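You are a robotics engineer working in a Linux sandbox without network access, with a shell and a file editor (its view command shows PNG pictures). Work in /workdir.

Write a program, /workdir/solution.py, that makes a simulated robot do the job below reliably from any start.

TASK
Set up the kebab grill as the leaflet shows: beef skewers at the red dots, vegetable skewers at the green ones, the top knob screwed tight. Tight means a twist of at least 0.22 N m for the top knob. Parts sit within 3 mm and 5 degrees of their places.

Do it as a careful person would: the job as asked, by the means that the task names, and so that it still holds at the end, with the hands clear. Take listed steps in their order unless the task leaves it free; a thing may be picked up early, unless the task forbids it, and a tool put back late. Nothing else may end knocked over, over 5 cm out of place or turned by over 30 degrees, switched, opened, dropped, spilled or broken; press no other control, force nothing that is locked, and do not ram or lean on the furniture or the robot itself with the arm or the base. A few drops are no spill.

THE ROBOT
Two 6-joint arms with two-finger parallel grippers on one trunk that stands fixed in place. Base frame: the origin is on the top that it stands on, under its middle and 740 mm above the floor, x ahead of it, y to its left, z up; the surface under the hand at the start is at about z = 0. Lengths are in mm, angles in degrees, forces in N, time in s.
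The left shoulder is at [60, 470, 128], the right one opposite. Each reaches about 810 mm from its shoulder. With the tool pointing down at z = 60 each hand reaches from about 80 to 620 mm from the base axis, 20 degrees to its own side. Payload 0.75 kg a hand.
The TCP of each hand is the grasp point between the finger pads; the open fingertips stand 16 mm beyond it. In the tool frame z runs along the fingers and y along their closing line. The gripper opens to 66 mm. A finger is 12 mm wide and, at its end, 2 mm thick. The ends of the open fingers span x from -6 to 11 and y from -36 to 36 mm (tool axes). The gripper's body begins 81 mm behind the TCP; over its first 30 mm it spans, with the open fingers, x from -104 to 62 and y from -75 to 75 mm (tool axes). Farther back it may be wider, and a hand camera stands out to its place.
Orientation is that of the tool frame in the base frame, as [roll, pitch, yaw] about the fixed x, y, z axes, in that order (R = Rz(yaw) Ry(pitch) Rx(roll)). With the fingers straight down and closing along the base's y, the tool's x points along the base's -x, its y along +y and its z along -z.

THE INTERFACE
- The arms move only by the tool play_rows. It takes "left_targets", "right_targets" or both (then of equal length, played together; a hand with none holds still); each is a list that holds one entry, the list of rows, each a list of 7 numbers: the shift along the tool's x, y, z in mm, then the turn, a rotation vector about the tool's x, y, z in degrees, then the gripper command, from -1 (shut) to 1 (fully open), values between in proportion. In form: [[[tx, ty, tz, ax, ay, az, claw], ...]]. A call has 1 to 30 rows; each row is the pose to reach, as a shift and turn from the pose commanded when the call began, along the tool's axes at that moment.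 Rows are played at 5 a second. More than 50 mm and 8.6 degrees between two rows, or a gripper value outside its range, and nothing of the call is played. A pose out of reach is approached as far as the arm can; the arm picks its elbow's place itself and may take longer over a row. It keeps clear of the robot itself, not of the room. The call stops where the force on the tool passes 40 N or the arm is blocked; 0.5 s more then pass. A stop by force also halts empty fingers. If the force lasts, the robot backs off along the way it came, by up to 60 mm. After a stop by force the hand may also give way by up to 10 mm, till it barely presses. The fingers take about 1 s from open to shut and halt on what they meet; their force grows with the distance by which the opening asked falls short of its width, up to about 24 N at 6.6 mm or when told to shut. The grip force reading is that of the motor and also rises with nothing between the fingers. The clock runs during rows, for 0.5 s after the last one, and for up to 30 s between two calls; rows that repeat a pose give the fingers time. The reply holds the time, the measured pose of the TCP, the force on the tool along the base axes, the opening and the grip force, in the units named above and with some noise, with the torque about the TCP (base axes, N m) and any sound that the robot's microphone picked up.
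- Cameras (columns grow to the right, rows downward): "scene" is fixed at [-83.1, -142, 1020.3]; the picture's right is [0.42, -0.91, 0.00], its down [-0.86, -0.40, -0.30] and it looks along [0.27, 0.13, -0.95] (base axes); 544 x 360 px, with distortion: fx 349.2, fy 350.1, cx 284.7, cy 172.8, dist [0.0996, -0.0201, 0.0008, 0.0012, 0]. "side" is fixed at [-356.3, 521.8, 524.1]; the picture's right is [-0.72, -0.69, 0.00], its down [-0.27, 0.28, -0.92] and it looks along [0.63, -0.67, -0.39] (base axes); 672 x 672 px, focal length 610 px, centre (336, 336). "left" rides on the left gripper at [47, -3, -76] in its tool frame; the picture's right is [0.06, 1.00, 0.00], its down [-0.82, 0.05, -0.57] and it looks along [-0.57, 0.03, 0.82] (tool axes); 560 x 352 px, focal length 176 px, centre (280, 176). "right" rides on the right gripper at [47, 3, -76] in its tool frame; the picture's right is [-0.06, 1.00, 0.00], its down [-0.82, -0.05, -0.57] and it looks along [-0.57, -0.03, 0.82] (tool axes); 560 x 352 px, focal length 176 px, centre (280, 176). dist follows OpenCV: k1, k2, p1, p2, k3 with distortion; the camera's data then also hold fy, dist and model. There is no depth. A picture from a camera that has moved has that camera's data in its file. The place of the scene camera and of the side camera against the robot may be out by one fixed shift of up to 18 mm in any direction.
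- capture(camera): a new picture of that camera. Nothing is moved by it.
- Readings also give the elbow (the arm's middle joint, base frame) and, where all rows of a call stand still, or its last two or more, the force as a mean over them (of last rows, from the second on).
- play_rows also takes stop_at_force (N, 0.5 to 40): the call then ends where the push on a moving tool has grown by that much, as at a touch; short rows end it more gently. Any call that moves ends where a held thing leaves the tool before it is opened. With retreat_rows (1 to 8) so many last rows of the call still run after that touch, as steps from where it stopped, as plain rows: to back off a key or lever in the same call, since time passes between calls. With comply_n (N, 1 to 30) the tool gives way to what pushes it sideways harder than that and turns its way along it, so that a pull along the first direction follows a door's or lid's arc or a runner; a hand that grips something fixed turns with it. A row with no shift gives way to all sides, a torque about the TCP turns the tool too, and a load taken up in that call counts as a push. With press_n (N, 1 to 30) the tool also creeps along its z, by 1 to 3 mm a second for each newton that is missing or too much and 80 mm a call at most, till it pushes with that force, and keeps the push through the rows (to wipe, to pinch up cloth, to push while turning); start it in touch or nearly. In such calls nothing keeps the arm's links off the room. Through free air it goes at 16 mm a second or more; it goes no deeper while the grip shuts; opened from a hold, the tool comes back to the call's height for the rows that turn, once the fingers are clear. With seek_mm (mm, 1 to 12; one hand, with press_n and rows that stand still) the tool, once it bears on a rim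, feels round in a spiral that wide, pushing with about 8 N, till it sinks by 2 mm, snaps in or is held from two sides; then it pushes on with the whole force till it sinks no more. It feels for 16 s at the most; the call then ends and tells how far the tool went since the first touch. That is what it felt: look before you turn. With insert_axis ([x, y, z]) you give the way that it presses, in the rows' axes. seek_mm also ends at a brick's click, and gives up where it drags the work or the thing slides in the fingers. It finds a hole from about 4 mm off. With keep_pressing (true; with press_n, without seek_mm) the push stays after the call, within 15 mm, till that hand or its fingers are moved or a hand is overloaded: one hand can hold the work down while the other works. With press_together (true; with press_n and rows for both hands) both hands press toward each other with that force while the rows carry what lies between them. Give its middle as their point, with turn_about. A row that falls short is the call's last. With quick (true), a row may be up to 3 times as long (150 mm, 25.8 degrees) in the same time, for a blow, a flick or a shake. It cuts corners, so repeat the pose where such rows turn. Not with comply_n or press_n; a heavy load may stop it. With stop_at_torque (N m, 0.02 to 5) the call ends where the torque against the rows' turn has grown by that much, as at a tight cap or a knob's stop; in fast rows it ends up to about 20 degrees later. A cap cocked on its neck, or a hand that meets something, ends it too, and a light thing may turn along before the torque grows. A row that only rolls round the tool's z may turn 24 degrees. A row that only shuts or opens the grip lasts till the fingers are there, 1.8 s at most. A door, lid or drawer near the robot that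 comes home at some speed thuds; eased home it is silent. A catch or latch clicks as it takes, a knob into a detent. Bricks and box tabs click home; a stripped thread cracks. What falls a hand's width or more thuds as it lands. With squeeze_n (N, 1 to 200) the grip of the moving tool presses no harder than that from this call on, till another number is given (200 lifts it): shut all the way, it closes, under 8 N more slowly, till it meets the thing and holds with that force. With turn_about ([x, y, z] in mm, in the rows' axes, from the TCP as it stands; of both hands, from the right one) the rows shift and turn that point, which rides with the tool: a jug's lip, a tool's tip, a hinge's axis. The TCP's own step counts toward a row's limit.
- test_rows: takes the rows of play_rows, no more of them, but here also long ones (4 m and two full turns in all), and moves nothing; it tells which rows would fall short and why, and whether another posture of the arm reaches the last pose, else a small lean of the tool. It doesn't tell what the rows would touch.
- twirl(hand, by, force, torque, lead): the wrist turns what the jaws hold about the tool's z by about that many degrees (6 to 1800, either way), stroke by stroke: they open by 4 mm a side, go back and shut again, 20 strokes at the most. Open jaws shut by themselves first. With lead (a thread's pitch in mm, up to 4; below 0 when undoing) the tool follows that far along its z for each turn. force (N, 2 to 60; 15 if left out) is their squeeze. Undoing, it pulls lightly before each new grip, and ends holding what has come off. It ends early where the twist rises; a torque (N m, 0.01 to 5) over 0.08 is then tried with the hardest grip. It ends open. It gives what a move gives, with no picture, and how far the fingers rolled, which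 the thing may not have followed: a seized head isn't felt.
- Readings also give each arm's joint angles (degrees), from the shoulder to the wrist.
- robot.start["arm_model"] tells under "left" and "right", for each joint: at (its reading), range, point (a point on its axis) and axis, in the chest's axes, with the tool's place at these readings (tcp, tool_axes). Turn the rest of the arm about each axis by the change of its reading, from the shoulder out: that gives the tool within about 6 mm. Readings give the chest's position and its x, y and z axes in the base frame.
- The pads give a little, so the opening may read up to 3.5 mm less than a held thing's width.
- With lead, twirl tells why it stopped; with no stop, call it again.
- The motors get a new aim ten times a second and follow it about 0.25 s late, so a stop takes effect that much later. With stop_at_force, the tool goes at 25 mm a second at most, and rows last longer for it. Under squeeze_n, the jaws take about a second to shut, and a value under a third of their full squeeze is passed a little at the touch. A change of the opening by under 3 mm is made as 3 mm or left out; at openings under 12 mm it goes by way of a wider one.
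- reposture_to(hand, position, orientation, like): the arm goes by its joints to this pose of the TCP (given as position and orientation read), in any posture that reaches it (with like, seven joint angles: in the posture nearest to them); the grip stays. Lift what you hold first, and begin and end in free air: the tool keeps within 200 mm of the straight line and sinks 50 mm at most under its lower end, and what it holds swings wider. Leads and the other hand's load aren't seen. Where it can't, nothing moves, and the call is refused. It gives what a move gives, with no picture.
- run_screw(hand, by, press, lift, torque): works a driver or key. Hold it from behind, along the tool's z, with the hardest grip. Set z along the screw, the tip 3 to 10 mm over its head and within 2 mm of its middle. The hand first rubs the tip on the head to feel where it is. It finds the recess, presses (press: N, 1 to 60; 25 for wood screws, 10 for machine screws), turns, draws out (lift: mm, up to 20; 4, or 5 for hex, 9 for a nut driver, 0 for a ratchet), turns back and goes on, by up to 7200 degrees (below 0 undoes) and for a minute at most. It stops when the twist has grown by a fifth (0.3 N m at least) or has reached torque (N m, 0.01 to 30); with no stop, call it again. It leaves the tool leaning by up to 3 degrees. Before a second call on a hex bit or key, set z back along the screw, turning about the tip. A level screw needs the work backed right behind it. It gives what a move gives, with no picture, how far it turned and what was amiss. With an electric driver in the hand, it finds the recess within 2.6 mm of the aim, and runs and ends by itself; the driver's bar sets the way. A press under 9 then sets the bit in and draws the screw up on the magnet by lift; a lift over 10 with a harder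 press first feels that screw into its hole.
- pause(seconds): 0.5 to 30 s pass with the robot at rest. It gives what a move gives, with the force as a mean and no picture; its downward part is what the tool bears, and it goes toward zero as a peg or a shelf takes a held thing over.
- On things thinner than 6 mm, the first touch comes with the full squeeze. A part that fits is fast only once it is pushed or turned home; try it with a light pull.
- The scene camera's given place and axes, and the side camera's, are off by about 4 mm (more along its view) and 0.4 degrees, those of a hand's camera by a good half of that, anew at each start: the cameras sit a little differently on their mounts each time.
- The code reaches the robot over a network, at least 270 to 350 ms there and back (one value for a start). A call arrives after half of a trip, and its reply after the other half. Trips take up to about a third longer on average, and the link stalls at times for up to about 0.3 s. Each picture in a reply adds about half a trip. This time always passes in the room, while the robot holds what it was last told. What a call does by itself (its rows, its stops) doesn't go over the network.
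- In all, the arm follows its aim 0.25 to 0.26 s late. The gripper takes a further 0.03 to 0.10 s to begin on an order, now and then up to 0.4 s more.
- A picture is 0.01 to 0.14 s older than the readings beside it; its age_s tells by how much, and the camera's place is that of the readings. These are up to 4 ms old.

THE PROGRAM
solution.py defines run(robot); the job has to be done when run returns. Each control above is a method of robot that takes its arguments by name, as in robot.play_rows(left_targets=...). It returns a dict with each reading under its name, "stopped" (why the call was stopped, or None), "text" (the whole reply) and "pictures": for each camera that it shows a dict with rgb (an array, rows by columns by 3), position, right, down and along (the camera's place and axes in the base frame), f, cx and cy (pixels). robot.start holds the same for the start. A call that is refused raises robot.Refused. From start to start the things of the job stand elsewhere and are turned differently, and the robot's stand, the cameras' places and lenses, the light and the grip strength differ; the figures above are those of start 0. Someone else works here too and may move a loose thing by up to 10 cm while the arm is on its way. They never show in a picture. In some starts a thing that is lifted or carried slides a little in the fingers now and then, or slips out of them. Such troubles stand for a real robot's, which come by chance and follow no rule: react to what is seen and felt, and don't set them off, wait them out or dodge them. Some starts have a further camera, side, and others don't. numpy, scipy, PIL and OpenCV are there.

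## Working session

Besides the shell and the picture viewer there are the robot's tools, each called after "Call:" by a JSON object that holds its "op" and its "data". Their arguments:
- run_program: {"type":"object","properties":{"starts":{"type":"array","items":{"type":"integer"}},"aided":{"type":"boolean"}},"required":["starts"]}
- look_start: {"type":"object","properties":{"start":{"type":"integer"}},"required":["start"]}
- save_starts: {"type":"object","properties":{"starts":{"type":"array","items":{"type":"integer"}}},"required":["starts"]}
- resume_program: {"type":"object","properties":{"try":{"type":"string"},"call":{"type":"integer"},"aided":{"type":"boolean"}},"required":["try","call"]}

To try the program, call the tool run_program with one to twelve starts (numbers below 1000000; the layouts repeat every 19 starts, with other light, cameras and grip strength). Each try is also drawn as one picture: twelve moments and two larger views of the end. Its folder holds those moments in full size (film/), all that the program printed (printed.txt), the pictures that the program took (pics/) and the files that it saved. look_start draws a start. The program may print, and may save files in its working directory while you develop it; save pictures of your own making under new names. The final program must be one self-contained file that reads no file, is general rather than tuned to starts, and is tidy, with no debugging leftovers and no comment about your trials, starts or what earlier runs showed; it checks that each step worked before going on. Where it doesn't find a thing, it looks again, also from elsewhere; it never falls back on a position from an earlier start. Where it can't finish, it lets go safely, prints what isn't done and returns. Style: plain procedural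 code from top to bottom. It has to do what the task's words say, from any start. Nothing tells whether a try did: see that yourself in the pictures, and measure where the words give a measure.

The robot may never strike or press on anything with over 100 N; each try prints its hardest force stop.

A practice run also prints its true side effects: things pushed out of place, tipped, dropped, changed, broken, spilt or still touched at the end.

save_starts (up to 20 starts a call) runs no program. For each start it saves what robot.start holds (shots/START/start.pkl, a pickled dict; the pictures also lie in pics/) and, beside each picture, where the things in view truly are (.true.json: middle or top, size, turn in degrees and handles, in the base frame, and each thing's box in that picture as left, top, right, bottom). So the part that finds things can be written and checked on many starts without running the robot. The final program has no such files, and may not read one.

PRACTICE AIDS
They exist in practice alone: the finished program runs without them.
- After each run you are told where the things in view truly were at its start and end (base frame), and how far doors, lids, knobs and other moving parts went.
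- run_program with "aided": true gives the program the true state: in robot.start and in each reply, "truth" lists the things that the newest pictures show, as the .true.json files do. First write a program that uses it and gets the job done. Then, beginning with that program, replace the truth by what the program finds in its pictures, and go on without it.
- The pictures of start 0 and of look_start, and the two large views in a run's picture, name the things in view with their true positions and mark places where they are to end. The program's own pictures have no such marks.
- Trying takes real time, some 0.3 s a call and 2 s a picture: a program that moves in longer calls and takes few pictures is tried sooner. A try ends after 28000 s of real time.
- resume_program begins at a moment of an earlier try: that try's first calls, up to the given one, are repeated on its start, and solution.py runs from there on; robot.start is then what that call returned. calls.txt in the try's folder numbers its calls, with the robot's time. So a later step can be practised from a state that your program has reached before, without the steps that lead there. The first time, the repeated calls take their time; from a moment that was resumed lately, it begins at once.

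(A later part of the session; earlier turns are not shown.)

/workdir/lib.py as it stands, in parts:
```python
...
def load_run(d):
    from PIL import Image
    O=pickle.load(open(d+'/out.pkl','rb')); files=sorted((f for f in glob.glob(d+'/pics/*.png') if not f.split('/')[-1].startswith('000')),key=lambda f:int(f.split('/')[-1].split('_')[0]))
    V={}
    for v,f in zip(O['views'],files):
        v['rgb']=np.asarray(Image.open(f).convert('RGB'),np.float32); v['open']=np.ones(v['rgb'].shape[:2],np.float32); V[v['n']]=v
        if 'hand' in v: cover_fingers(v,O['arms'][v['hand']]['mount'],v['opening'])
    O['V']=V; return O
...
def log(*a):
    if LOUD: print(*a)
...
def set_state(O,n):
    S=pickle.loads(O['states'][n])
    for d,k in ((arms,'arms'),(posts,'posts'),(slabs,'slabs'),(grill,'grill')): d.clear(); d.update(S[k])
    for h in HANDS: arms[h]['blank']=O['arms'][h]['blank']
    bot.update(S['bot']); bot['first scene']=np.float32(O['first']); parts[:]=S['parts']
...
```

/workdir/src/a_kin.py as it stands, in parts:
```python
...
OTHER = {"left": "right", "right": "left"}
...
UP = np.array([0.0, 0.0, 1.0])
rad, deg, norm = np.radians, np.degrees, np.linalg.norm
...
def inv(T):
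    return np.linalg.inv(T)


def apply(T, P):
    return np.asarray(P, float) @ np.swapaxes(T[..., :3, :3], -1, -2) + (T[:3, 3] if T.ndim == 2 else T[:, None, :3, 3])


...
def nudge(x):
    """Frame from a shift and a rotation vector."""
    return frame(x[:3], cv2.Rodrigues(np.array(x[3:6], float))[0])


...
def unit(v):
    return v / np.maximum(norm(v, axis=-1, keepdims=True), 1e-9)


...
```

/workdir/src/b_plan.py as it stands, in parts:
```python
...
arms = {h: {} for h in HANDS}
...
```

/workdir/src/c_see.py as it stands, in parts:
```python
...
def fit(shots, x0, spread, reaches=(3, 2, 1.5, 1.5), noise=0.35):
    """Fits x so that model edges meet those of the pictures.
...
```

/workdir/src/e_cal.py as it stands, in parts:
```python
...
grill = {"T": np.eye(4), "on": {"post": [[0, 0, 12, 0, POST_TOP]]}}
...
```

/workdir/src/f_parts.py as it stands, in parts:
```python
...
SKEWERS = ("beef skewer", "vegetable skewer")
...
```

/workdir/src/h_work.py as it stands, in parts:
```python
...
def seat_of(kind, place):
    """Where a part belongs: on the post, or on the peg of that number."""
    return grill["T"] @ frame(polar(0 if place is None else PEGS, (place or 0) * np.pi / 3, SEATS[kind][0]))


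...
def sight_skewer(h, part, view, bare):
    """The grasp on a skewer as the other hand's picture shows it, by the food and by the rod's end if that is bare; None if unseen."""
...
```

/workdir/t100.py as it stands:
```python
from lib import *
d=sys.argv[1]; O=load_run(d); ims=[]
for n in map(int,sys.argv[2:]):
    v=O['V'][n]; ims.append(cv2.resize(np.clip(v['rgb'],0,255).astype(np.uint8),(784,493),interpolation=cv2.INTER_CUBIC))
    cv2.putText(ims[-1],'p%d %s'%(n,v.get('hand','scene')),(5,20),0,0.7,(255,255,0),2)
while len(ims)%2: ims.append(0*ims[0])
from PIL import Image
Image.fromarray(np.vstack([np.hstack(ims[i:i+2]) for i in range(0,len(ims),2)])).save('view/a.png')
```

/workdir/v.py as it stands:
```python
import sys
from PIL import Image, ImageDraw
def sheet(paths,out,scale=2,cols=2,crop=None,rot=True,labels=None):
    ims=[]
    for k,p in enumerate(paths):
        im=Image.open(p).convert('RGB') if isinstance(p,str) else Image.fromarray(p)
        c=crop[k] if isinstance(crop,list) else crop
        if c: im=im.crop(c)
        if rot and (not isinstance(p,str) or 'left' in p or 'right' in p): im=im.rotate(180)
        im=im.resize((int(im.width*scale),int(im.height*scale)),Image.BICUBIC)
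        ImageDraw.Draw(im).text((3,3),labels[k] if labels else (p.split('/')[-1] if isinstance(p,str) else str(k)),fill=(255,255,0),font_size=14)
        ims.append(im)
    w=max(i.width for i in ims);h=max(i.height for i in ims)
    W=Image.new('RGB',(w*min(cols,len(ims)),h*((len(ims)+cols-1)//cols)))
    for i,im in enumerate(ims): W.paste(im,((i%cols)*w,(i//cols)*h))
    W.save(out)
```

```bash
cd /workdir && python dig.py . runs/021_start1005 | cut -c1-260; python dig.py "star|knob|guard|collar" runs/021_start100[0-46-9] runs/021_start101* | cut -c1-200; grep -h "rings\|TRUE\|caged" runs/021_*/log.txt | cut -c1-120
```

```text
1005 co1@N r46o/6 L.91(1) L.94(1) H.88[-0.6 1.1 -0.7] 221 201 180 164 142 122 100 79 57 36 14 2 3 | p22 LEFT.81(1. -0.1 0.8)
1005 gu1@N r50o/22 L.74(0) L.76(1) H.78[-1.7 -0.5 5.4] 212 189 167 166 w166 w166 w156 123 102 80 60 38 15 8 w8 w8 w8 w8 212 H.79[1. 2.7 -0.8] 212 190 168 146 123 102 80 58 37 15 2 2 w2 2 4 | p27 LEFT.62(1.3 -1.6 -2.7)
1005 cu4@1 l33o/19 L.72(1) L.77(0) H.87[2.2 -0.3 -0.2] 18 2 -0 3 | p31 LEFT.85(-0.1 -0.8 -0.4)
1005 cu6@2 r33o/15 L.97(1) L.93(0) H.93[0.1 -0. -0.1] 17 2 -0 3 | p35 LEFT.88(-0.4 -0.6 -0.7)
1005 cu3@4 r25o/16 L.85(1) L.94(1) H.91[0.4 0. -0.3] 19 1 -0 3 | p39 LEFT.92(-0.1 -0.5 -0.5)
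1005 cu1@5 r25o/16 L.85(1) L.94(0) H.80[3.2 0.5 -0.5] 19 3 0 3 | p43 LEFT.94(-0.2 0.3 -0.6)
1005 cu2@0 r33o/20 L.86(2) L.92(1) H.88[1.3 -0. -0.3] 18 2 -0 5 | p47 LEFT.92(0.2 0. -0.5)
1005 cu5@3 r25o/16 L.86(2) L.82(0) H.83[0.6 -0.4 -0.5] 18 3 -0 4 | p51 LEFT.94(-0.6 -0.1 -1.)
1005 be3@5 l35u/15 L.84(1) L.95(1) p55 S.88[3.0 z0|90 4.4 q0.9] 33 16 3 -0 p56 S.90[-0.0 z-1|22 -0.4 q0.8] | p57 LEFT.83(0.9 4.2 -0.1)
1005 be2@1 l25u/20 L.93(5) L.69(2) p61 S.88[1.0 z0|54 0.6 q0.9] 32 16 3 -1 p62 S.86[-0.0 z-1|5 -1.4 q0.8] | p63 LEFT.00(0.7 6.7 -0.7)
1005 be1@3 l25u/18 L.72(3) L.95(1) p67 S.76[5.0 z-1|167 3.8 q0.8] 32 16 4 -0 p68 S.80[-1.0 z-4|9 -1.4 q0.6] | p69 LEFT.66(-0.4 -9. -0.) -0 | p70 LEFT.70(-0.4 -7.4 0.) -0 | p71 LEFT.87(-2.7 -2.7 -0.4)
1005 ve2@4 l25u/15 L.85(2) L.81(1) p75 S.62[8.0 z-1|22 6.0 q0.9] 34 27 43 p77 S.64[-5.0 z-1|50 -5.0 q0.9] 33 16 3 -0 p78 S.66[1.0 z-4|3 2.8 q0.8] | p79 LEFT.75(-5.5 -4. -0.4) -0 | p80 LEFT.83(-4.8 -2.6 -0.6) -1 | p81 LEFT.89(-3.1 3.7 0.3)
1005 ve3@0 l25u/15 L.95(6) L.91(1) p85 S.87[-3.0 z1|19 1.0 q0.7] 32 16 5 -0 p86 S.85[-1.0 z0|9 0.4 q0.7] | p87 LEFT.93(0. 5.7 -0.8)
1005 ve1@2 l25u/28 L.00(4) L.93(1) p91 S.57[7.0 z0|11 3.0 q0.7] 34 27 41 p93 S.53[-6.0 z-3|5 -9.8 q0.6] 33 27 42 p95 S.58[-4.0 z-3|30 -7.2 q0.6] 32 27 42 p97 S.64[-3.0 z-4|31 -5.4 q0.5] 33 26 41 p99 S.63[-4.0 z-1|53 -6.2 q0.7] 32 27 41 p101 S.55[-0.0 z-3|48 -1
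1005 be1@3 r25u/18 L.83(1) L.93(2) | p110 LEFT.83(-1.7 6.4 -0.1)
1005 be3@5 r25u/19 L.73(1) L.70(1) | p115 LEFT.80(4.2 5.7 -0.8)
1005 st1@N l20u/13 L.99(1) L.94(0) L.99(1) L.92(0) L.98(2) L.91(0) H.69[-0.1 -1. -0.6] 37 20 6 -1 6 | p125 LEFT.84(-1.1 0.6 0.1) -1.77
1005 kn1@N r20o/11 L.99(1) L.80(0) H.62[-0.2 0.2 -0.4] 13 -1 -1 w-1 -1 3 | p131 LEFT.78(0.6 -0.4 -2.)
1000 co1@N r46o/7 L.90(0) L.95(0) H.93[-1. 0.3 -0.1] 221 202 181 165 143 123 104 81 60 40 18 0 3 | p22 LEFT.78(-0.1 0.2 1.1)
1000 gu1@N l50o/22 L.68(4) L.67(3) H.73[0.4 3.1 0.1] 210 189 167 145 123 102 81 60 37 15 11 w4 3 3 w3 3 4 | p26 LEFT.65(0.8 2.2 -0.3)
1000 st1@N l20u/13 L.97(1) L.91(0) L.98(0) L.93(0) H.64[-0. 0.3 0.5] 36 27 7 1 3 | p96 LEFT.68(-0.2 0.1 0.2) -0.75
1000 kn1@N r20o/12 L.99(0) L.77(1) H.61[0.8 0.5 2.4] 16 -0 -0 w-0 -0 3 | p102 LEFT.82(-0.4 -0.3 -2.)
1001 co1@N r53u/5 L.92(1) L.85(0) H.79[0.5 0.7 1.5] 222 202 184 176 w166 164 142 122 100 78 57 35 14 2 3 | p22 LEFT.75(0.6 -0.7 1.2)
1001 gu1@N l50o/22 L.65(4) L.63(3) H.73[1.7 1.9 0.3] 213 189 167 145 124 103 80 58 38 15 9 w8 w8 w0 -1 -1 w-2 -2 3 | p27 LEFT.67(1.6 2.3 1.8)
1001 st1@N l20u/13 L.92(2) L.82(0) L.93(2) L.82(0) | p104 TROUBLE a move was stopped in row 8 (lef
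1001 st1@N l20u/13 L.96(0) L.87(0) L.94(2) L.80(0) H.65[0.5 -0.2 -0.2] 38 32 w32 w23 21 6 -0 5 | p121 LEFT.63(-0.8 0.7 -0.6) -1.68
1001 kn1@N r28o/11 L.99(0) L.72(1) H.69[1.8 -0. -0.] 14 -1 -1 w-1 -1 3 | p127 LEFT.75(0.6 -0.3 -1.2)
1002 co1@N r46o/6 L.94(2) L.00(0) | p25 TROUBLE the collar isn't where it was
1002 co1@N r46o/6 L.92(0) L.89(1) H.92[0.3 0.5 -0.1] 221 201 180 169 145 122 102 80 58 38 15 1 3 | p31 LEFT.68(-0.1 0.1 0.8) | p31 TROUBLE a guard is still to be found
1002 gu1@N r60o/17 L.62(2) L.64(0) H.69[0.3 -0.1 0.5] 210 193 170 148 128 106 86 63 41 19 9 w9 w1 1 1 w1 1 3 | p38 LEFT.59(0.1 -0.2 0.6)
1002 st1@N l20u/13 L.96(1) L.96(1) L.97(2) L.90(0) H.80[-0.8 0.3 -0.2] 38 32 w24 20 6 1 3 | p127 LEFT.82(-1.1 -0.5 0.6) -1.46
1002 kn1@N r20o/11 L.00(1) L.87(0) H.42[0.5 2.7 0.1] 14 -2 -2 w-2 -2 3 | p133 LEFT.91(0.1 -1.5 -1.9)
1003 co1@N r46o/7 L.90(2) L.91(0) H.88[0.1 -0.2 -0.4] 222 201 183 165 143 122 101 78 58 37 15 1 3 | p22 LEFT.76(0.4 0.1 0.8)
1003 gu1@N l50o/19 L.71(1) L.71(0) H.69[-1. -0.2 1.] 211 190 168 146 124 102 80 59 38 16 9 w0 -0 -0 w-1 -0 3 | p26 LEFT.69(2.9 0.4 1.8)
1003 st1@N l20u/13 L.96(1) L.84(0) L.98(1) L.90(0) H.68[0.4 0.1 0.2] 36 31 w32 w31 w22 21 7 -1 3 | p110 LEFT.72(0.9 0.4 -1.2) -1.63
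1003 kn1@N r28o/12 L.97(2) L.78(0) H.82[0.8 -0.4 -2.3] 14 7 w1 0 -2 w-2 -2 3 | p116 LEFT.70(-0.7 0.2 -2.)
1004 co1@N r53u/5 L.93(1) L.87(1) H.74[0.3 0.2 -0.6] 221 202 182 165 147 125 100 79 59 37 16 1 3 | p22 LEFT.79(-0.1 -0.4 1.4)
1004 gu1@N r50o/22 L.77(1) L.75(1) H.71[-0.8 -2.6 -0.1] 211 189 168 145 123 102 80 59 38 16 6 w-1 -2 -2 w-2 -2 3 | p26 LEFT.76(-1.9 -2.4 0.6)
1004 st1@N l20u/12 L.00(4) L.93(1) L.99(1) L.92(1) L.97(2) L.91(1) H.78[-0.3 0.4 0.5] 36 34 w33 w33 w33 w23 19 5 2 9 | p103 LEFT.73(2.5 1.1 1.9) -1.30
1004 kn1@N r20o/10 L.97(2) L.00(0) | p107 TROUBLE the knob isn't where it was
1004 kn1@N r20o/10 L.98(1) L.76(0) H.75[1.3 -0.1 -0.1] 13 8 w-1 -1 -1 w-1 -1 3 | p113 LEFT.78(1.9 -1.7 -0.8)
1006 co1@N r46o/7 L.89(2) L.87(1) H.86[-0.1 0.2 -0.1] 222 200 181 165 144 124 102 78 59 36 15 0 4 | p22 LEFT.79(0.9 -1.2 -0.)
1006 gu1@N r50o/19 L.72(1) L.72(1) H.68[-1.3 -0.7 2.8] 212 190 168 147 124 102 81 60 38 15 8 w8 w7 w7 w-1 -1 -1 w-1 -1 3 | p26 LEFT.66(1.3 -1.8 -1.5)
1006 st1@N l20u/13 L.97(2) L.92(0) L.98(2) L.90(1) L.97(1) L.89(1) H.79[0.5 -0.1 -0.4] 35 21 7 -0 3 | p103 LEFT.79(-0. 0.1 -0.7) -1.85
1006 kn1@N r20o/11 L.00(1) L.79(1) H.51[-0.1 0.2 -0.6] 14 -2 -2 w-2 -2 3 | p109 LEFT.84(0.4 -0.4 -2.3)
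1007 co1@N r53u/5 L.94(2) L.93(0) H.66[2.6 0.5 1.] 220 203 182 179 w179 w179 w179 w171 166 144 123 101 79 58 35 14 1 3 | p31 LEFT.79(-0.2 -0.4 0.8)
1007 gu1@N r50o/20 L.78(2) L.79(1) H.74[-1.2 0.4 0.] 210 190 168 147 124 103 81 60 39 17 12 w12 w12 w12 w12 213 H.75[1. -0.5 -0.8] 213 191 169 147 126 104 83 60 39 17 11 w11 w11 w11 w11 213 H.85[0.8 -
1007 st1@N l40u/2 L.85(5) L.60(0) L.88(1) L.72(1) L.91(1) L.73(2) H.57[0.4 -0.8 -1.3] 35 28 8 -0 3 | p114 LEFT.66(2.2 1.1 -0.5) -0.66
1007 kn1@N l36o/10 L.89(2) L.74(1) H.62[0.2 -2.1 4.9] 16 7 w-2 -2 -2 w-2 -2 3 | p120 LEFT.60(1.2 -0.6 0.3)
1008 co1@N r46o/7 L.90(1) L.89(0) H.93[-0.7 1.4 -0.2] 220 201 183 164 142 121 102 79 57 36 16 1 3 | p22 LEFT.71(0.5 0. 0.5)
1008 gu1@N l50o/22 L.76(1) L.77(0) H.74[-0. 1.1 -0.9] 211 189 168 146 124 103 80 59 38 15 9 w9 w9 w9 w1 1 1 w1 0 3 | p26 LEFT.76(0.5 0. 1.3)
1008 st1@N l20u/13 L.96(2) L.92(0) L.98(1) L.92(0) H.73[-0. 0. 0.3] 36 20 7 1 3 | p103 LEFT.77(1.8 -1. -0.4) -1.25
1008 kn1@N l20o/12 L.98(1) L.76(0) H.75[1.8 -1.6 -3.1] 14 7 w6 w-2 -2 -2 w-3 -3 3 | p109 LEFT.73(1.3 -0.6 -1.3)
1009 co1@N r46o/7 L.92(2) L.88(1) H.90[0.1 1.8 0.1] 220 201 181 165 143 122 101 80 58 37 16 2 3 | p22 LEFT.69(0.4 -0.2 1.5)
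1009 gu1@N l40o/12 L.72(2) L.72(1) H.63[0.5 1.1 1.5] 211 190 167 147 125 103 81 59 38 16 7 w7 w7 w-1 -1 -2 w-2 -2 3 | p26 LEFT.78(2.3 0.1 2.2)
1009 st1@N l20u/13 L.88(2) L.76(1) L.98(2) L.89(1) H.71[-0.1 -0.5 -0.] 35 32 w31 w32 w22 21 7 -0 3 | p97 LEFT.74(-0.8 -0.2 0.1) -1.72
1009 kn1@N r20o/12 L.00(2) L.79(0) H.74[-0.9 1.4 -0.5] 14 -1 -1 w-1 -1 3 | p103 LEFT.79(-0.6 -0.1 -0.8)
1010 co1@N r46o/7 L.91(1) L.84(0) H.92[0.5 1.1 0.3] 221 199 182 165 145 123 101 80 58 35 14 1 3 | p22 LEFT.72(1.3 0.1 0.8)
1010 gu1@N l50o/18 L.72(2) L.62(1) H.69[-0.8 -0.2 0.5] 212 190 167 146 123 101 80 59 37 16 6 5 w5 5 2 | p26 LEFT.75(-1.5 2.5 0.9)
1010 st1@N l30u/7 L.74(1) L.64(1) H.76[-2.2 1.7 0.4] 37 19 5 0 3 | p99 LEFT.76(-1.3 -1.8 -0.2) -1.50
1010 kn1@N r20o/13 L.00(0) L.89(1) H.65[0.2 0.2 -2.4] 14 6 w-3 -3 -3 w-3 -3 3 | p105 LEFT.81(-0.5 0.1 -1.7)
1011 co1@N r46o/7 L.88(2) L.89(1) H.79[-2.4 1.6 -0.5] 221 202 180 164 144 124 101 80 59 38 16 2 3 | p22 LEFT.75(0.1 0.2 1.3)
1011 gu1@N l50o/22 L.72(1) L.70(0) H.80[2.5 2.4 0.6] 212 190 167 146 124 101 80 58 38 16 10 w9 w1 1 1 w0 0 3 | p26 LEFT.78(0.6 1.3 2.1)
1011 st1@N l20u/12 L.94(2) L.93(1) H.81[0.1 -0.1 0.9] 37 33 w24 20 6 1 3 | p101 LEFT.84(-0.8 0. 0.4) -1.88
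1011 kn1@N r28o/13 L.94(1) L.75(0) H.73[1.3 0.7 -0.1] 14 7 w-1 -1 -1 w-1 -1 3 | p107 LEFT.77(0.7 0.6 -0.9)
472 1062s p98 rings 0.92 [-0.7 -0.9  0.5] -1.21 [4.9 5.1 4.6 4.8 5.2 4.8] -1.80
609 1401s p123 rings 0.64 [-0.4 -0.6  0.1] -1.64 [4.5 4.4 4.3 4.7 4.2 4.4] -1.67
600 1393s p129 rings 0.78 [-0.2 -1.  -0.3] -1.55 [4.9 5.2 4.6 3.9 4.3 4.9] -1.80
516 1209s p112 rings 0.85 [ 0.1 -0.3  0.6] -1.58 [4.7 4.7 3.5 4.2 4.3 4.9] -1.67
519 1150s p105 rings 0.89 [ 2.4 -0.8  1.2] -1.09 [5.1 3.9 4.8 4.3 5.1 4.1] -1.35
655 1438s p127 rings 0.89 [-0.9  0.1  0.7] -1.69 [4.6 4.3 4.5 4.3 4.9 4.6] -1.67
524 1172s p105 rings 0.78 [ 0.5 -0.2 -0. ] -1.62 [4.  4.  4.7 4.2 4.4 3.8] -1.70
609 1377s p116 rings 0.80 [ 0.8 -1.   0.2] -1.25 [5.3 4.4 4.2 4.4 5.4 5.2] -1.74
509 1153s p105 rings 0.90 [ 1.4 -1.1  0.3] -1.21 [4.5 4.6 4.8 4.4 4.2 4.8] -1.69
466 1117s p99 rings 0.74 [-0.  -0.6 -0.1] -1.54 [4.  4.9 3.8 4.3 4.5 4.2] -1.58
488 1085s p101 rings 0.81 [-1.1 -1.1  0.2] -1.32 [5.1 4.7 3.7 4.3 4.6 4.7] -1.30
493 1145s p103 rings 0.91 [-0.5 -0.1  0.7] -2.07 [4.4 4.8 4.9 4.8 4.2 5. ] -1.64
```

View /workdir/runs/021_start1002/film.png

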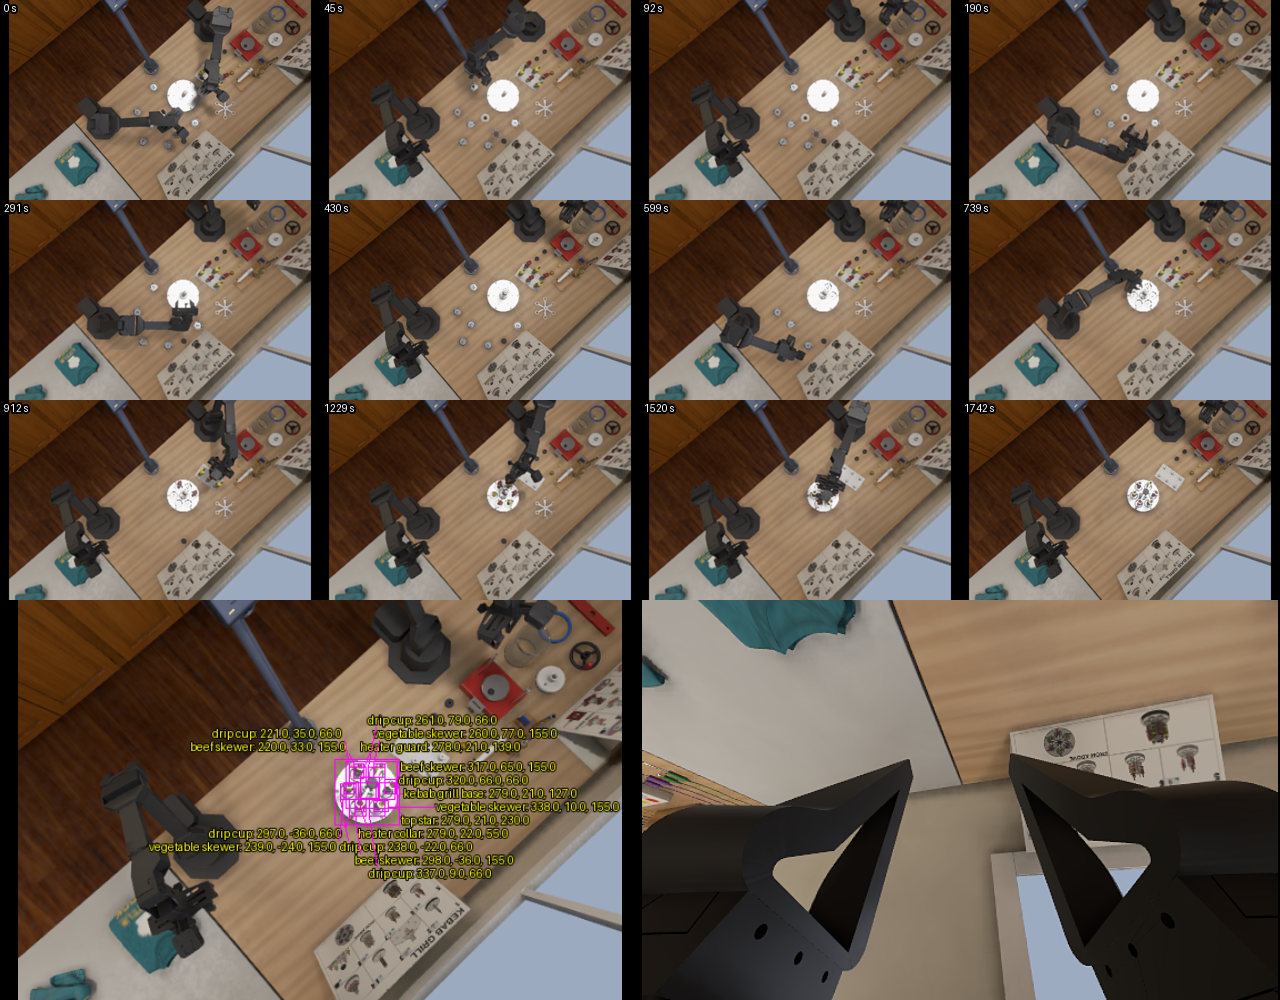

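```bash
cd /workdir && cat lib.py; python t100.py runs/021_start1002 18 19 24 25 26 33
```

```text
import glob,pickle,sys,time
exec(''.join(open(f).read() for f in sorted(glob.glob('/workdir/src/[a-h]_*.py'))))
from v import sheet
np.set_printoptions(precision=2,suppress=True,linewidth=200)
def draw(v,T,e,scale=3,crop=None,dim=True):
    im=cv2.resize(np.clip(v['rgb']*((0.7+0.3*v['open'][...,None]) if dim else 1),0,255).astype(np.uint8),None,fx=scale,fy=scale,interpolation=cv2.INTER_CUBIC)
    if e is not None and len(e):
        for p in (project(v,e[:,:3],T)+.5)*scale-.5: cv2.circle(im,(int(round(p[0])),int(round(p[1]))),1 if scale>2 else 0,(255,0,255),-1)
    if crop is not None:
        pad=400*scale; im=np.pad(im,((pad,pad),(pad,pad),(0,0))); x0,y0=[int(np.clip(c,-380,700)*scale)+pad for c in crop[:2]]
        im=im[y0:y0+int((crop[3]-crop[1])*scale),x0:x0+int((crop[2]-crop[0])*scale)]
    return np.ascontiguousarray(im)
def load_out(d):
    O=pickle.load(open(d+'/out.pkl','rb'))
    for v in O.get('views',[]): v['rgb']=v['rgb'].astype(np.float32); v['open']=v['open'].astype(np.float32)
    return O
def load_run(d):
    from PIL import Image
    O=pickle.load(open(d+'/out.pkl','rb')); files=sorted((f for f in glob.glob(d+'/pics/*.png') if not f.split('/')[-1].startswith('000')),key=lambda f:int(f.split('/')[-1].split('_')[0]))
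    V={}
    for v,f in zip(O['views'],files):
        v['rgb']=np.asarray(Image.open(f).convert('RGB'),np.float32); v['open']=np.ones(v['rgb'].shape[:2],np.float32); V[v['n']]=v
        if 'hand' in v: cover_fingers(v,O['arms'][v['hand']]['mount'],v['opening'])
    O['V']=V; return O
def held_pic(v,scale=2,crop=(140,20,420,300),G='G1'):
    if G in v:
        C=v[G]@inv(v['holder'])@v['T']; return draw(v,C,np.vstack([part_edges(v['kind'],C),v.get('food',np.zeros((0,12)))]),scale,crop,False)
    return draw(v,None,None,scale,crop,False)
posts['mast']=np.array([[0,0,55,0,110.]])
def log(*a):
    if LOUD: print(*a)
LOUD=[]
def set_state(O,n):
    S=pickle.loads(O['states'][n])
    for d,k in ((arms,'arms'),(posts,'posts'),(slabs,'slabs'),(grill,'grill')): d.clear(); d.update(S[k])
    for h in HANDS: arms[h]['blank']=O['arms'][h]['blank']
    bot.update(S['bot']); bot['first scene']=np.float32(O['first']); parts[:]=S['parts']
def blame(h,q,balls=None):
    names=list(posts)+list(slabs)+[OTHER[h]]; out={}
    posts['far']=np.array([[9999,9999,1,0,1.]])
    for n in names:
        c=clearance(h,q,balls,skip=[m for m in names if m!=n]).min()
        if c<30: out[n]=round(float(c),1)
    out['floor/self']=round(float(clearance(h,q,balls,skip=names).min()),1); out['joints']=round(float(joint_room(h,np.atleast_2d(q)).min()),1)
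    del posts['far']; return out
```

View /workdir/view/a.png

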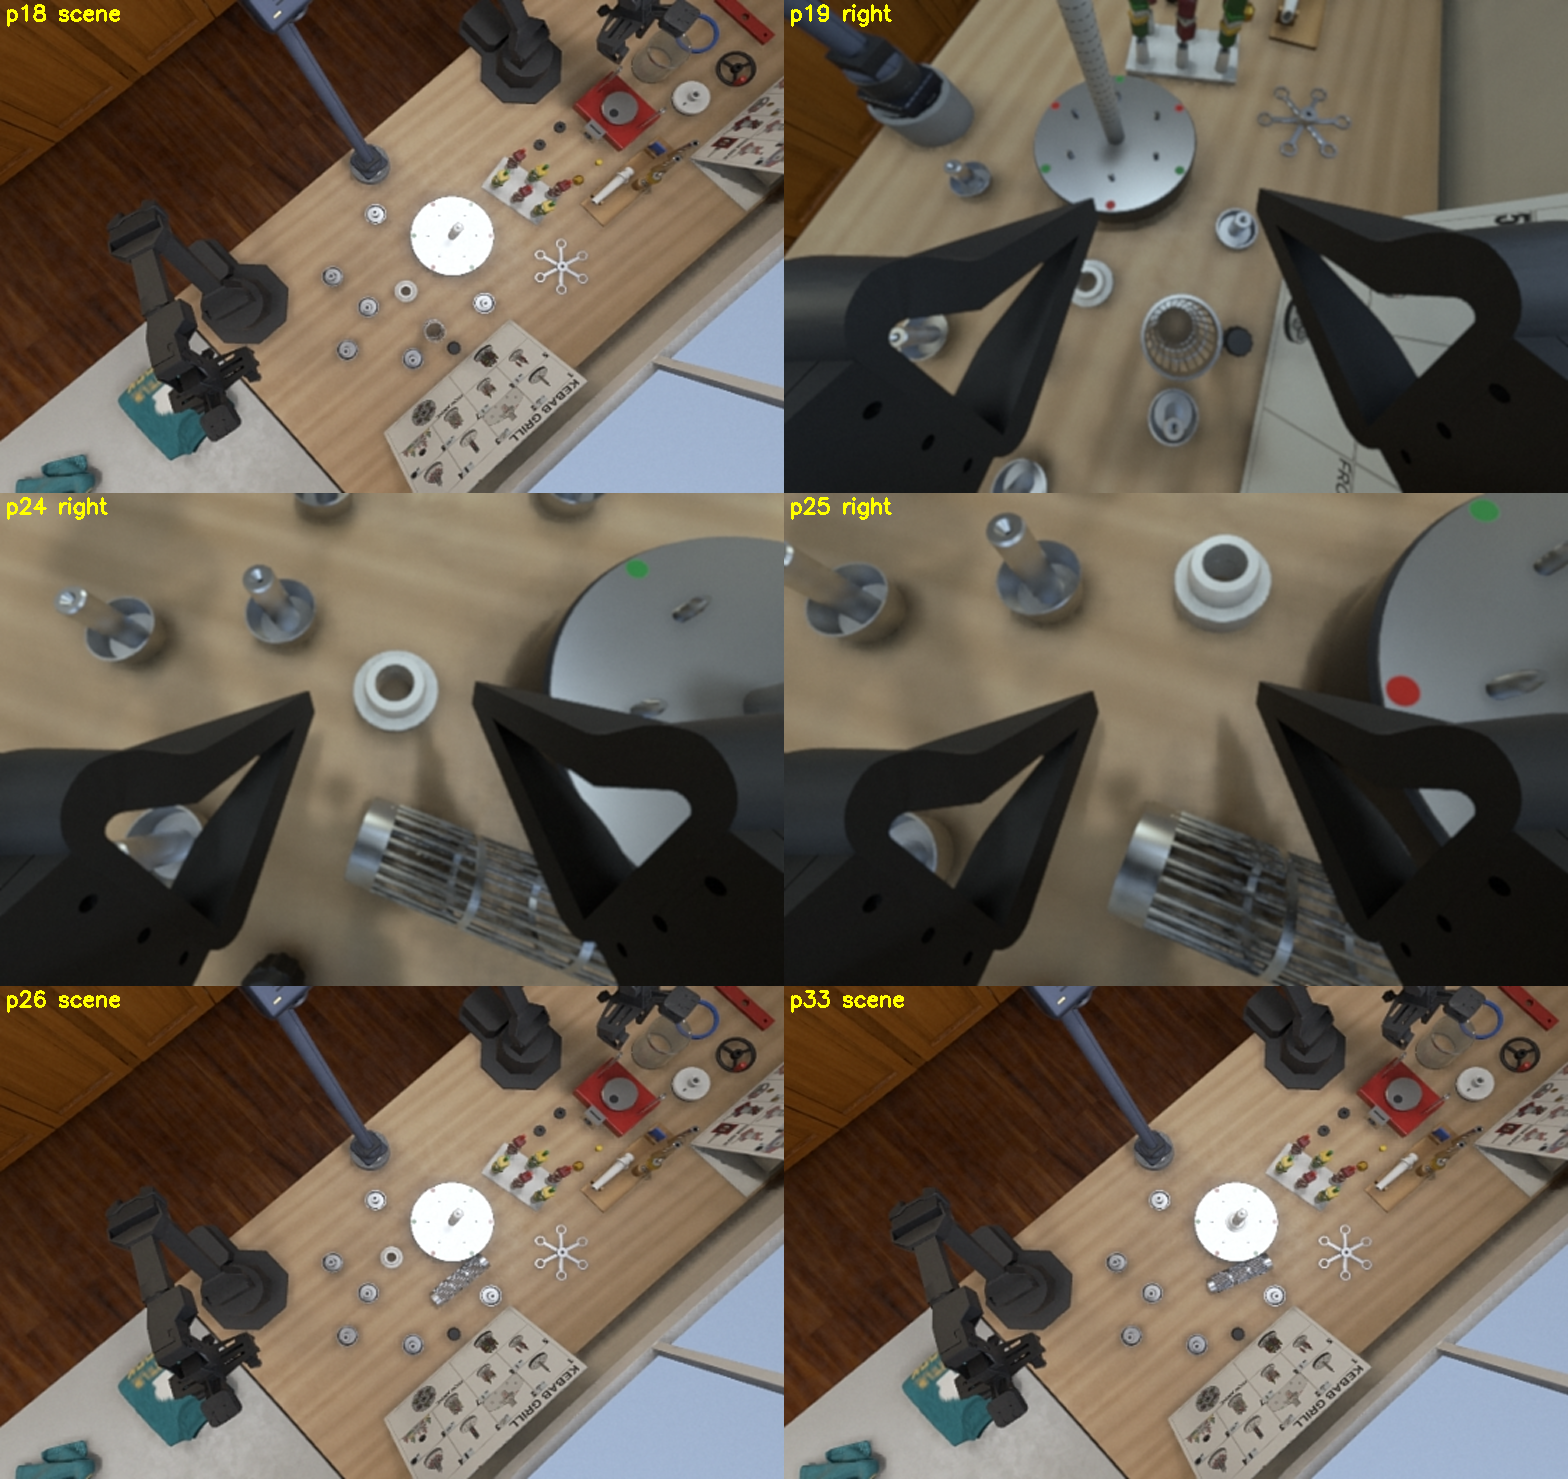

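```bash
cd /workdir && awk '/MOUNT vegetable skewer 1/{f=1} f&&/MOUNT beef/{exit} f' runs/021_start1005/log.txt | grep -v "note" | cut -c1-150 | head -70; python dig.py guard runs/021_start1007 runs/021_start1005; awk '/MOUNT guard/{f=1} f&&/MOUNT cup/{exit} f' runs/021_start1007/log.txt | grep "hold\|base\|at -7\|wiggle" | cut -c1-120
```

```text
463 1063s p87 MOUNT vegetable skewer 1 2 left 28.50 25.00 under [-64.3  -8.7 111.7  25.3  80.1 -99.4]
468 1080s p88 locate vegetable skewer 1 1.00 [ 0.3 -3.8  0. ]
470 1082s p89 locate vegetable skewer 1 0.93 [-0.6  0.   0. ]
474 1088s p89 shut [-0.7 -0.1  1.5] 8.40 32.70
475 1091s p89 bring True 21.13 [-71.8  12.5  68.6  19.5  83.3 -51.5]
477 1095s p90 base 1.00 9 [-0.3 -0.3 -0.   0. ]
478 1103s p90 peer right 1.00 211.48 [-0.9 -0.4 -0.1] 0.27
479 1103s p91 base 0.78 107 [ 0.7 -1.  -0.8 -0.2]
479 1103s p91 side 0.57 7.06 0.00 rod 11.07 3.02 square 0.70
480 1106s p91   at 33.00 [ 0.6 -0.4 34.2] [-0.8  3.9 -3.2]
484 1111s p91   at 16.00 [ 4.3  2.2 26.6] [ 1.5 -2.8  6.6]
485 1112s p91   at 42.00 [ 0.5  2.4 41.2] [-1.8  4.5 -3.2]
486 1112s p92 base 1.00 15 [-0.1 -0.2 -0.1 -0.1]
487 1115s p92 peer right 1.00 218.17 [-0.9 -0.4  0.3] 0.27
488 1115s p93 base 0.89 46 [ 0.5 -0.5 -0.8 -0. ]
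488 1115s p93 side 0.53 -6.05 -3.00 rod 5.48 -9.88 square 0.66
489 1118s p93   at 33.00 [-0.9  2.  32.8] [ 2.3 -4.2  1.1]
494 1124s p93   at 16.00 [ 5.   0.9 26.8] [ 1.7 -2.7  7.3]
495 1126s p93   at 42.00 [-0.2 -2.8 41.8] [-1.5  4.9 -3.2]
496 1126s p94 base 0.88 16 [-0.1  0.   0.1  0.1]
498 1140s p94 peer right 1.00 242.88 [-0.9 -0.4  0.2] 0.25
499 1140s p95 base 0.90 31 [ 0.2 -1.6 -0.4  0. ]
499 1140s p95 side 0.58 -4.03 -3.00 rod 29.76 -7.26 square 0.66
500 1143s p95   at 33.00 [-0.6 -1.1 32.1] [ 1.8 -4.4  0.8]
505 1149s p95   at 16.00 [ 4.1  0.3 26.7] [ 0.8 -2.7  7.7]
506 1151s p95   at 42.00 [ 0.1 -1.3 42.1] [-1.5  5.  -2.5]
507 1151s p96 base 1.00 10 [ 0.1 -0.1 -0.   0. ]
508 1154s p96 peer right 1.00 235.83 [-0.9 -0.3  0.3] 0.15
509 1154s p97 base 0.82 51 [ 0.5 -1.  -0.   0. ]
509 1154s p97 side 0.64 -3.02 -4.50 rod 30.55 -5.44 square 0.56
510 1157s p97   at 33.00 [ 0.1 -0.8 32.7] [ 1.6 -4.3  0.7]
513 1161s p97   at 16.00 [ 4.2 -0.3 26.4] [ 1.3 -1.9  7.1]
514 1163s p97   at 42.00 [ 0.1 -0.9 41. ] [-1.7  4.  -2.1]
515 1163s p98 base 1.00 8 [ 0.1 -0.2  0.   0. ]
516 1167s p98 peer right 1.00 237.78 [-0.9 -0.4  0. ] 0.29
517 1167s p99 base 0.91 57 [ 0.4 -1.8 -0.3 -0. ]
517 1167s p99 side 0.63 -4.03 -1.50 rod 53.14 -6.25 square 0.70
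518 1169s p99   at 33.00 [-0.3  0.7 31.7] [ 1.6 -4.9  0.3]
522 1174s p99   at 16.00 [ 2.3  0.  26.7] [ 0.5 -1.3  6.4]
523 1176s p99   at 42.00 [-1.  -1.8 41.3] [-2.4  4.3 -2.8]
524 1176s p100 base 1.00 7 [-0.   0.1 -0.  -0. ]
525 1179s p100 peer right 1.00 219.05 [-0.9 -0.4  0.1] 0.21
526 1179s p101 base 0.91 57 [ 0.5 -1.4 -0.4 -0.1]
526 1179s p101 side 0.55 -0.00 -3.00 rod 48.04 -1.41 square 0.63
527 1182s p101   at 33.00 [-2.1  0.6 31.4] [ 1.4 -4.4  2. ]
529 1184s p101   at 16.00 [ 4.6  0.9 26.7] [ 1.1 -1.7  6.5]
530 1186s p101   at 42.00 [ 1.2 -1.5 41.2] [-1.9  3.7 -3. ]
531 1186s p102 base 1.00 8 [-0.1 -0.  -0.   0. ]
532 1189s p102 peer right 1.00 260.99 [-0.9 -0.4  0.3] 0.23
533 1189s p103 base 0.81 57 [ 0.6 -1.  -0.2 -0. ]
533 1189s p103 side 0.59 -1.01 -4.50 rod 37.08 -3.63 square 0.64
534 1192s p103   at 33.00 [ 1.2 -0.9 31.2] [-0.8 -0.5  0.8]
539 1198s p103   at 16.00 [ 0.9  1.4 17.7] [ 2.  -5.4  1.1]
540 1200s p103   at 4.50 [1.7 1.4 7.9] [ 1.4 -3.7  1.6]
541 1202s p103   at -7.00 [ 3.2  1.2 -0.5] [ 0.1 -2.1  6.3]
542 1202s p104 side 0.59 -4.03 -6.00 rod 5.56 -0.20 square 0.60
549 1212s p105 LEFT vegetable skewer 1 0.67 [-2.2  6.3 -0.1] 0.00
549 1212s p105 base 0.94 49 [-0.4 -0.3  0.1 -0.2]
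549 1212s p105 CHECKPOINT step
553 1234s p105 peer right 1.00 171.69 [-0.3 -0.1  0.9] 0.64
557 1250s p106 peer right 0.86 164.94 [-0.2  0.5  0.9] 0.31
558 1250s p107 base 0.92 53 [ 0.6  0.5 -0.   0.1]
558 1250s p107 base 0.00 1 [0. 0. 0. 0.]
558 1250s p107 handle 3 0.61 [-6.4 -1.8  0. ]
558 1250s p107 handle 1 0.74 [ 2.6  5.4 -0.1]
558 1250s p107 handle 5 0.72 [ 5.6  5.3 -0.1]
558 1250s p107 handle 2 0.83 [-3.6  5.2  0.5]
558 1250s p107 handle 4 0.91 [-2.7  8.6 -0.4]
558 1250s p107 handle 0 0.79 [ 1.1  6.  -0.3]
558 1250s p107 CHECKPOINT step
1007 gu1@N r50o/20 L.78(2) L.79(1) H.74[-1.2 0.4 0.] 210 190 168 147 124 103 81 60 39 17 12 w12 w12 w12 w12 213 H.75[1. -0.5 -0.8] 213 191 169 147 126 104 83 60 39 17 11 w11 w11 w11 w11 213 H.85[0.8 -4. 0.3] 212 190 168 146 125 104 82 60 38 17 12 w12 w12 w12 w12 214 H.78[0.2 -0. -1.3] 212 190 169 148 125 104 81 60 39 17 4 3 w3 3 3 | p38 LEFT.78(-0.5 -0.9 1.2)
1005 gu1@N r50o/22 L.74(0) L.76(1) H.78[-1.7 -0.5 5.4] 212 189 167 166 w166 w166 w156 123 102 80 60 38 15 8 w8 w8 w8 w8 212 H.79[1. 2.7 -0.8] 212 190 168 146 123 102 80 58 37 15 2 2 w2 2 4 | p27 LEFT.62(1.3 -1.6 -2.7)
117 333s p34 hold guard 0.74 [-1.2 -0.3  0.4] [-0.3  0.  -0. ]
117 333s p34 base 0.96 98 [ 0.9 -0.1  0.2 -0.1]
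132 365s p34   wiggle 1.50 12.39 [0.6 1.2 4. ]
133 370s p34   wiggle 3.00 12.21 [2.  0.6 2.8]
134 375s p34   wiggle 4.50 12.16 [3.1 0.9 3.6]
135 379s p34   wiggle 6.00 11.97 [2.7 0.6 3.8]
137 385s p35 hold guard 0.75 [ 1.  -0.1 -0.5] [ 0.1 -0.8  0. ]
137 385s p35 base 0.85 110 [-0.1  0.3  0.2  0.1]
151 416s p35   wiggle 1.50 10.76 [0.5 0.7 4.7]
152 421s p35   wiggle 3.00 10.86 [2.7 2.6 2.2]
153 426s p35   wiggle 4.50 10.77 [3.1 1.2 1.9]
154 430s p35   wiggle 6.00 10.61 [2.7 3.9 2.4]
156 436s p36 hold guard 0.85 [ 0.8 -0.1 -4. ] [ 0.2  0.3 -0. ]
156 436s p36 base 0.95 103 [-0.   0.2  0.1 -0.1]
172 470s p36   wiggle 1.50 12.41 [2.4 2.6 4. ]
173 475s p36   wiggle 3.00 11.81 [2.7 2.3 2.6]
174 480s p36   wiggle 4.50 11.80 [2.3 2.  2.3]
175 484s p36   wiggle 6.00 12.00 [2.2 1.1 2.4]
177 490s p37 hold guard 0.78 [ 0.2 -0.  -0. ] [-0.2 -1.3 -0. ]
177 490s p37 base 0.92 111 [-0.   0.   0.2  0.1]
191 518s p37   at -7.00 [2.4 5.6 3.3] [0.4 0.5 8.7]
192 523s p37   wiggle 2.00 3.28 [2.3 1.7 3.7]
193 524s p37   at -7.00 [2.9 6.1 3.3] [-1.2 -1.   6. ]
197 529s p38 base 0.96 105 [-0.6 -0.8 -0.   0. ]
```

```bash
cd /workdir && python t100.py runs/021_start1005 91 95 99 103 
```

```text
(no output)
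```

View /workdir/view/a.png

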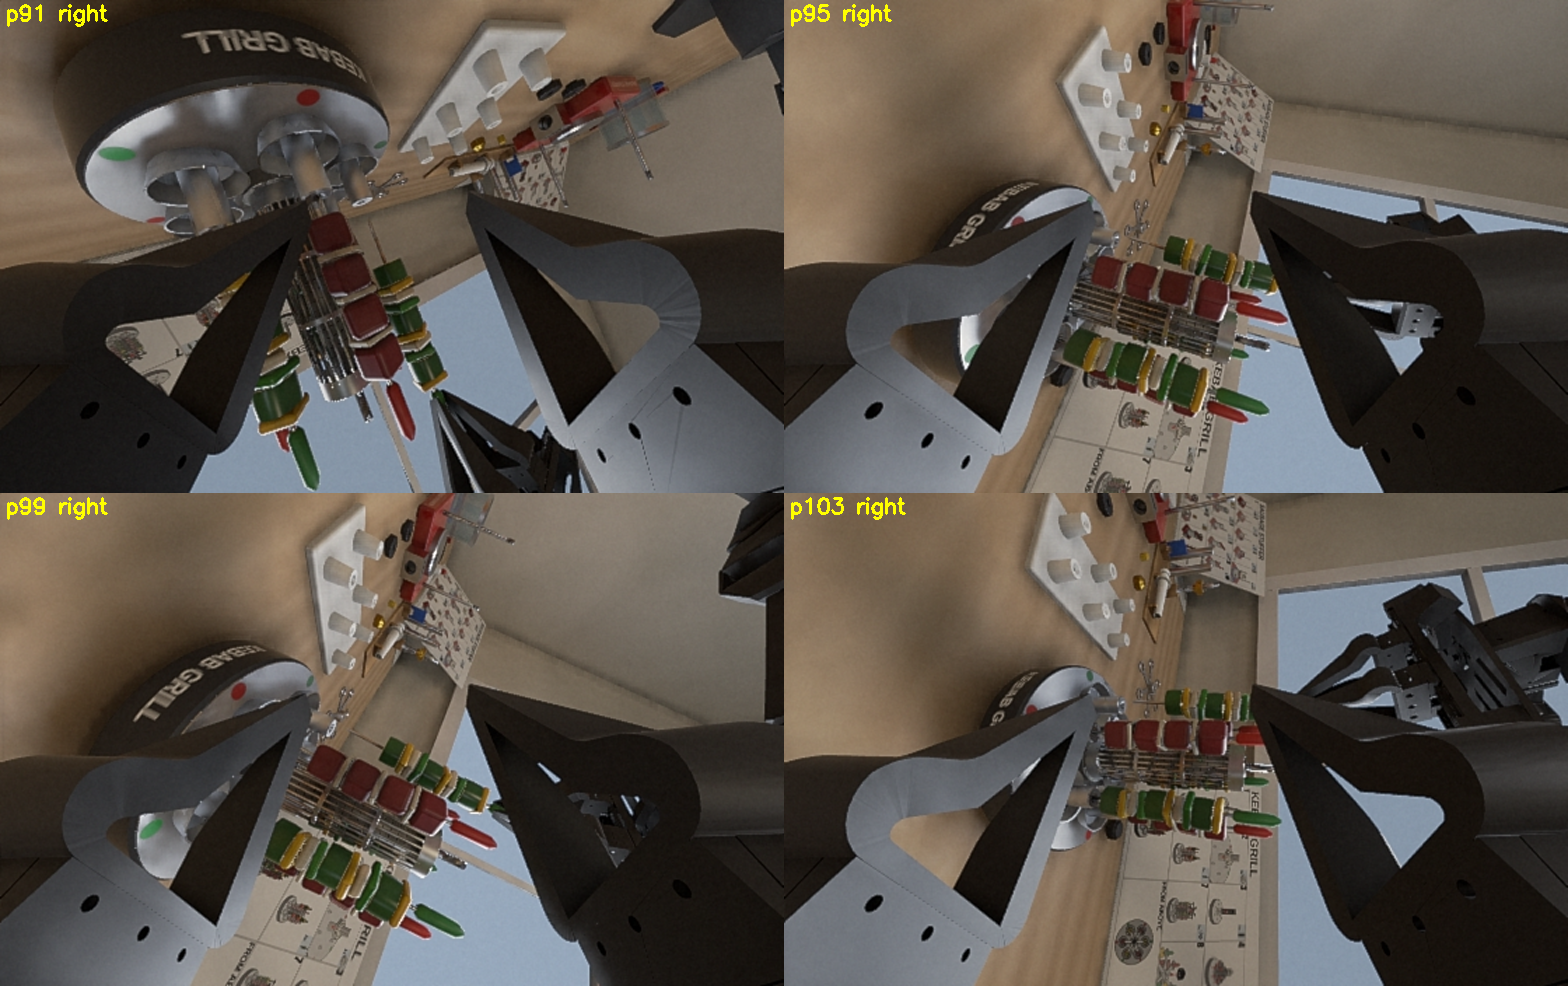

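```bash
cd /workdir && cat > t107.py <<'E'
# bias of side views with inserted skewers, with and without base correction
from lib import *
rows=[]
for d in sys.argv[1:]:
    O=load_run(d); L=open(d+'/log.txt').read().split('\n')
    cps=[(int(l.split()[2][1:]),int(l.split()[0])) for l in L if 'CHECKPOINT' in l]
    for n,v in O['V'].items():
        if not v.get('side'): continue
        c=[k for p,k in cps if p<n][-1]; set_state(O,c); h=OTHER[v['hand']]; part=dict(kind=v['kind'],grasp=v['G1'])
        arms[h]['T']=v['holder']
        tip=apply(v['holder'],inv(v['G1'])[:3,3]); k=min(range(6),key=lambda k:norm(seat_of(v['kind'],k)[:2,3]-tip[:2])); seat=seat_of(v['kind'],k)
        if tip[2]-seat[2,3]>10: continue
        across=np.cross(UP,unit((tip-v['T'][:3,3])*[1,1,0])); out=[]
        B=grill['T'].copy()
        for spread in (0,0.8,2.0):
            w=dict(v); grill['T']=B
            if spread:
                shot=w,lambda u: inv(B@nudge(np.r_[u[:3],0,0,u[3]]))@v['T'],base_edges
                u,_,share,count=fit([shot],np.zeros(4),[spread,spread,0.4,spread/160])
                if share>0.6 and count>14: w['T']=B@inv(B@nudge([u[0],u[1],0,0,0,u[3]]))@v['T']
            G=sight_skewer(h,part,w,False)
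            out.append(np.nan if G is None else (apply(v['holder'],inv(G)[:3,3])-seat[:3,3])@across)
        rows.append(out+[v['kind']==SKEWERS[0]])
R=np.array(rows,float); R=R[~np.isnan(R).any(1)]
for b in (1,0): print(b,len(R[R[:,3]==b]),R[R[:,3]==b,:3].mean(0),R[R[:,3]==b,:3].std(0))
E
python t107.py runs/021_* runs/020_start31*; grep -h "locate guard\|doubt guard\|LEFT guard\|hold guard" runs/02[01]_*/log.txt runs/019_*/log.txt | awk '{k=$4; s=($4=="doubt")?$7:($4=="hold")?$6:$7; a[k]=a[k]" "s} END{for(k in a) print k, a[k]}'
```

```text
1 57 [-1.08 -0.75 -0.7 ] [2.04 2.12 2.11]
0 50 [-0.89 -0.44 -0.4 ] [2.18 1.87 1.87]
LEFT  0.74 0.63 0.72 0.74 0.76 0.73 0.67 0.79 0.76 0.80 0.65 0.67 0.59 0.69 0.76 0.62 0.66 0.78 0.76 0.78 0.75 0.78 0.73 0.81 0.74 0.79 0.71 0.73 0.74 0.68 0.76
locate  0.80 0.77 0.77 0.70 0.72 0.78 0.69 0.66 0.74 0.75 0.67 0.72 0.59 0.67 0.73 0.69 0.61 0.63 0.74 0.77 0.68 0.67 0.65 0.63 0.62 0.64 0.71 0.71 0.77 0.75 0.74 0.76 0.72 0.72 0.78 0.79 0.76 0.77 0.72 0.72 0.72 0.62 0.72 0.70 0.67 0.74 0.84 0.75 0.76 0.76 0.72 0.66 0.73 0.70 0.65 0.54 0.70 0.78 0.65 0.65 0.78 0.73
hold  0.69 0.75 0.66 0.64 0.73 0.72 0.73 0.69 0.64 0.74 0.73 0.73 0.69 0.69 0.71 0.78 0.79 0.68 0.74 0.75 0.85 0.78 0.74 0.63 0.69 0.80 0.72 0.75 0.70 0.75 0.69 0.61 0.80 0.66 0.78
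doubt  0.67 0.56 0.26 0.36 0.23 0.62
```

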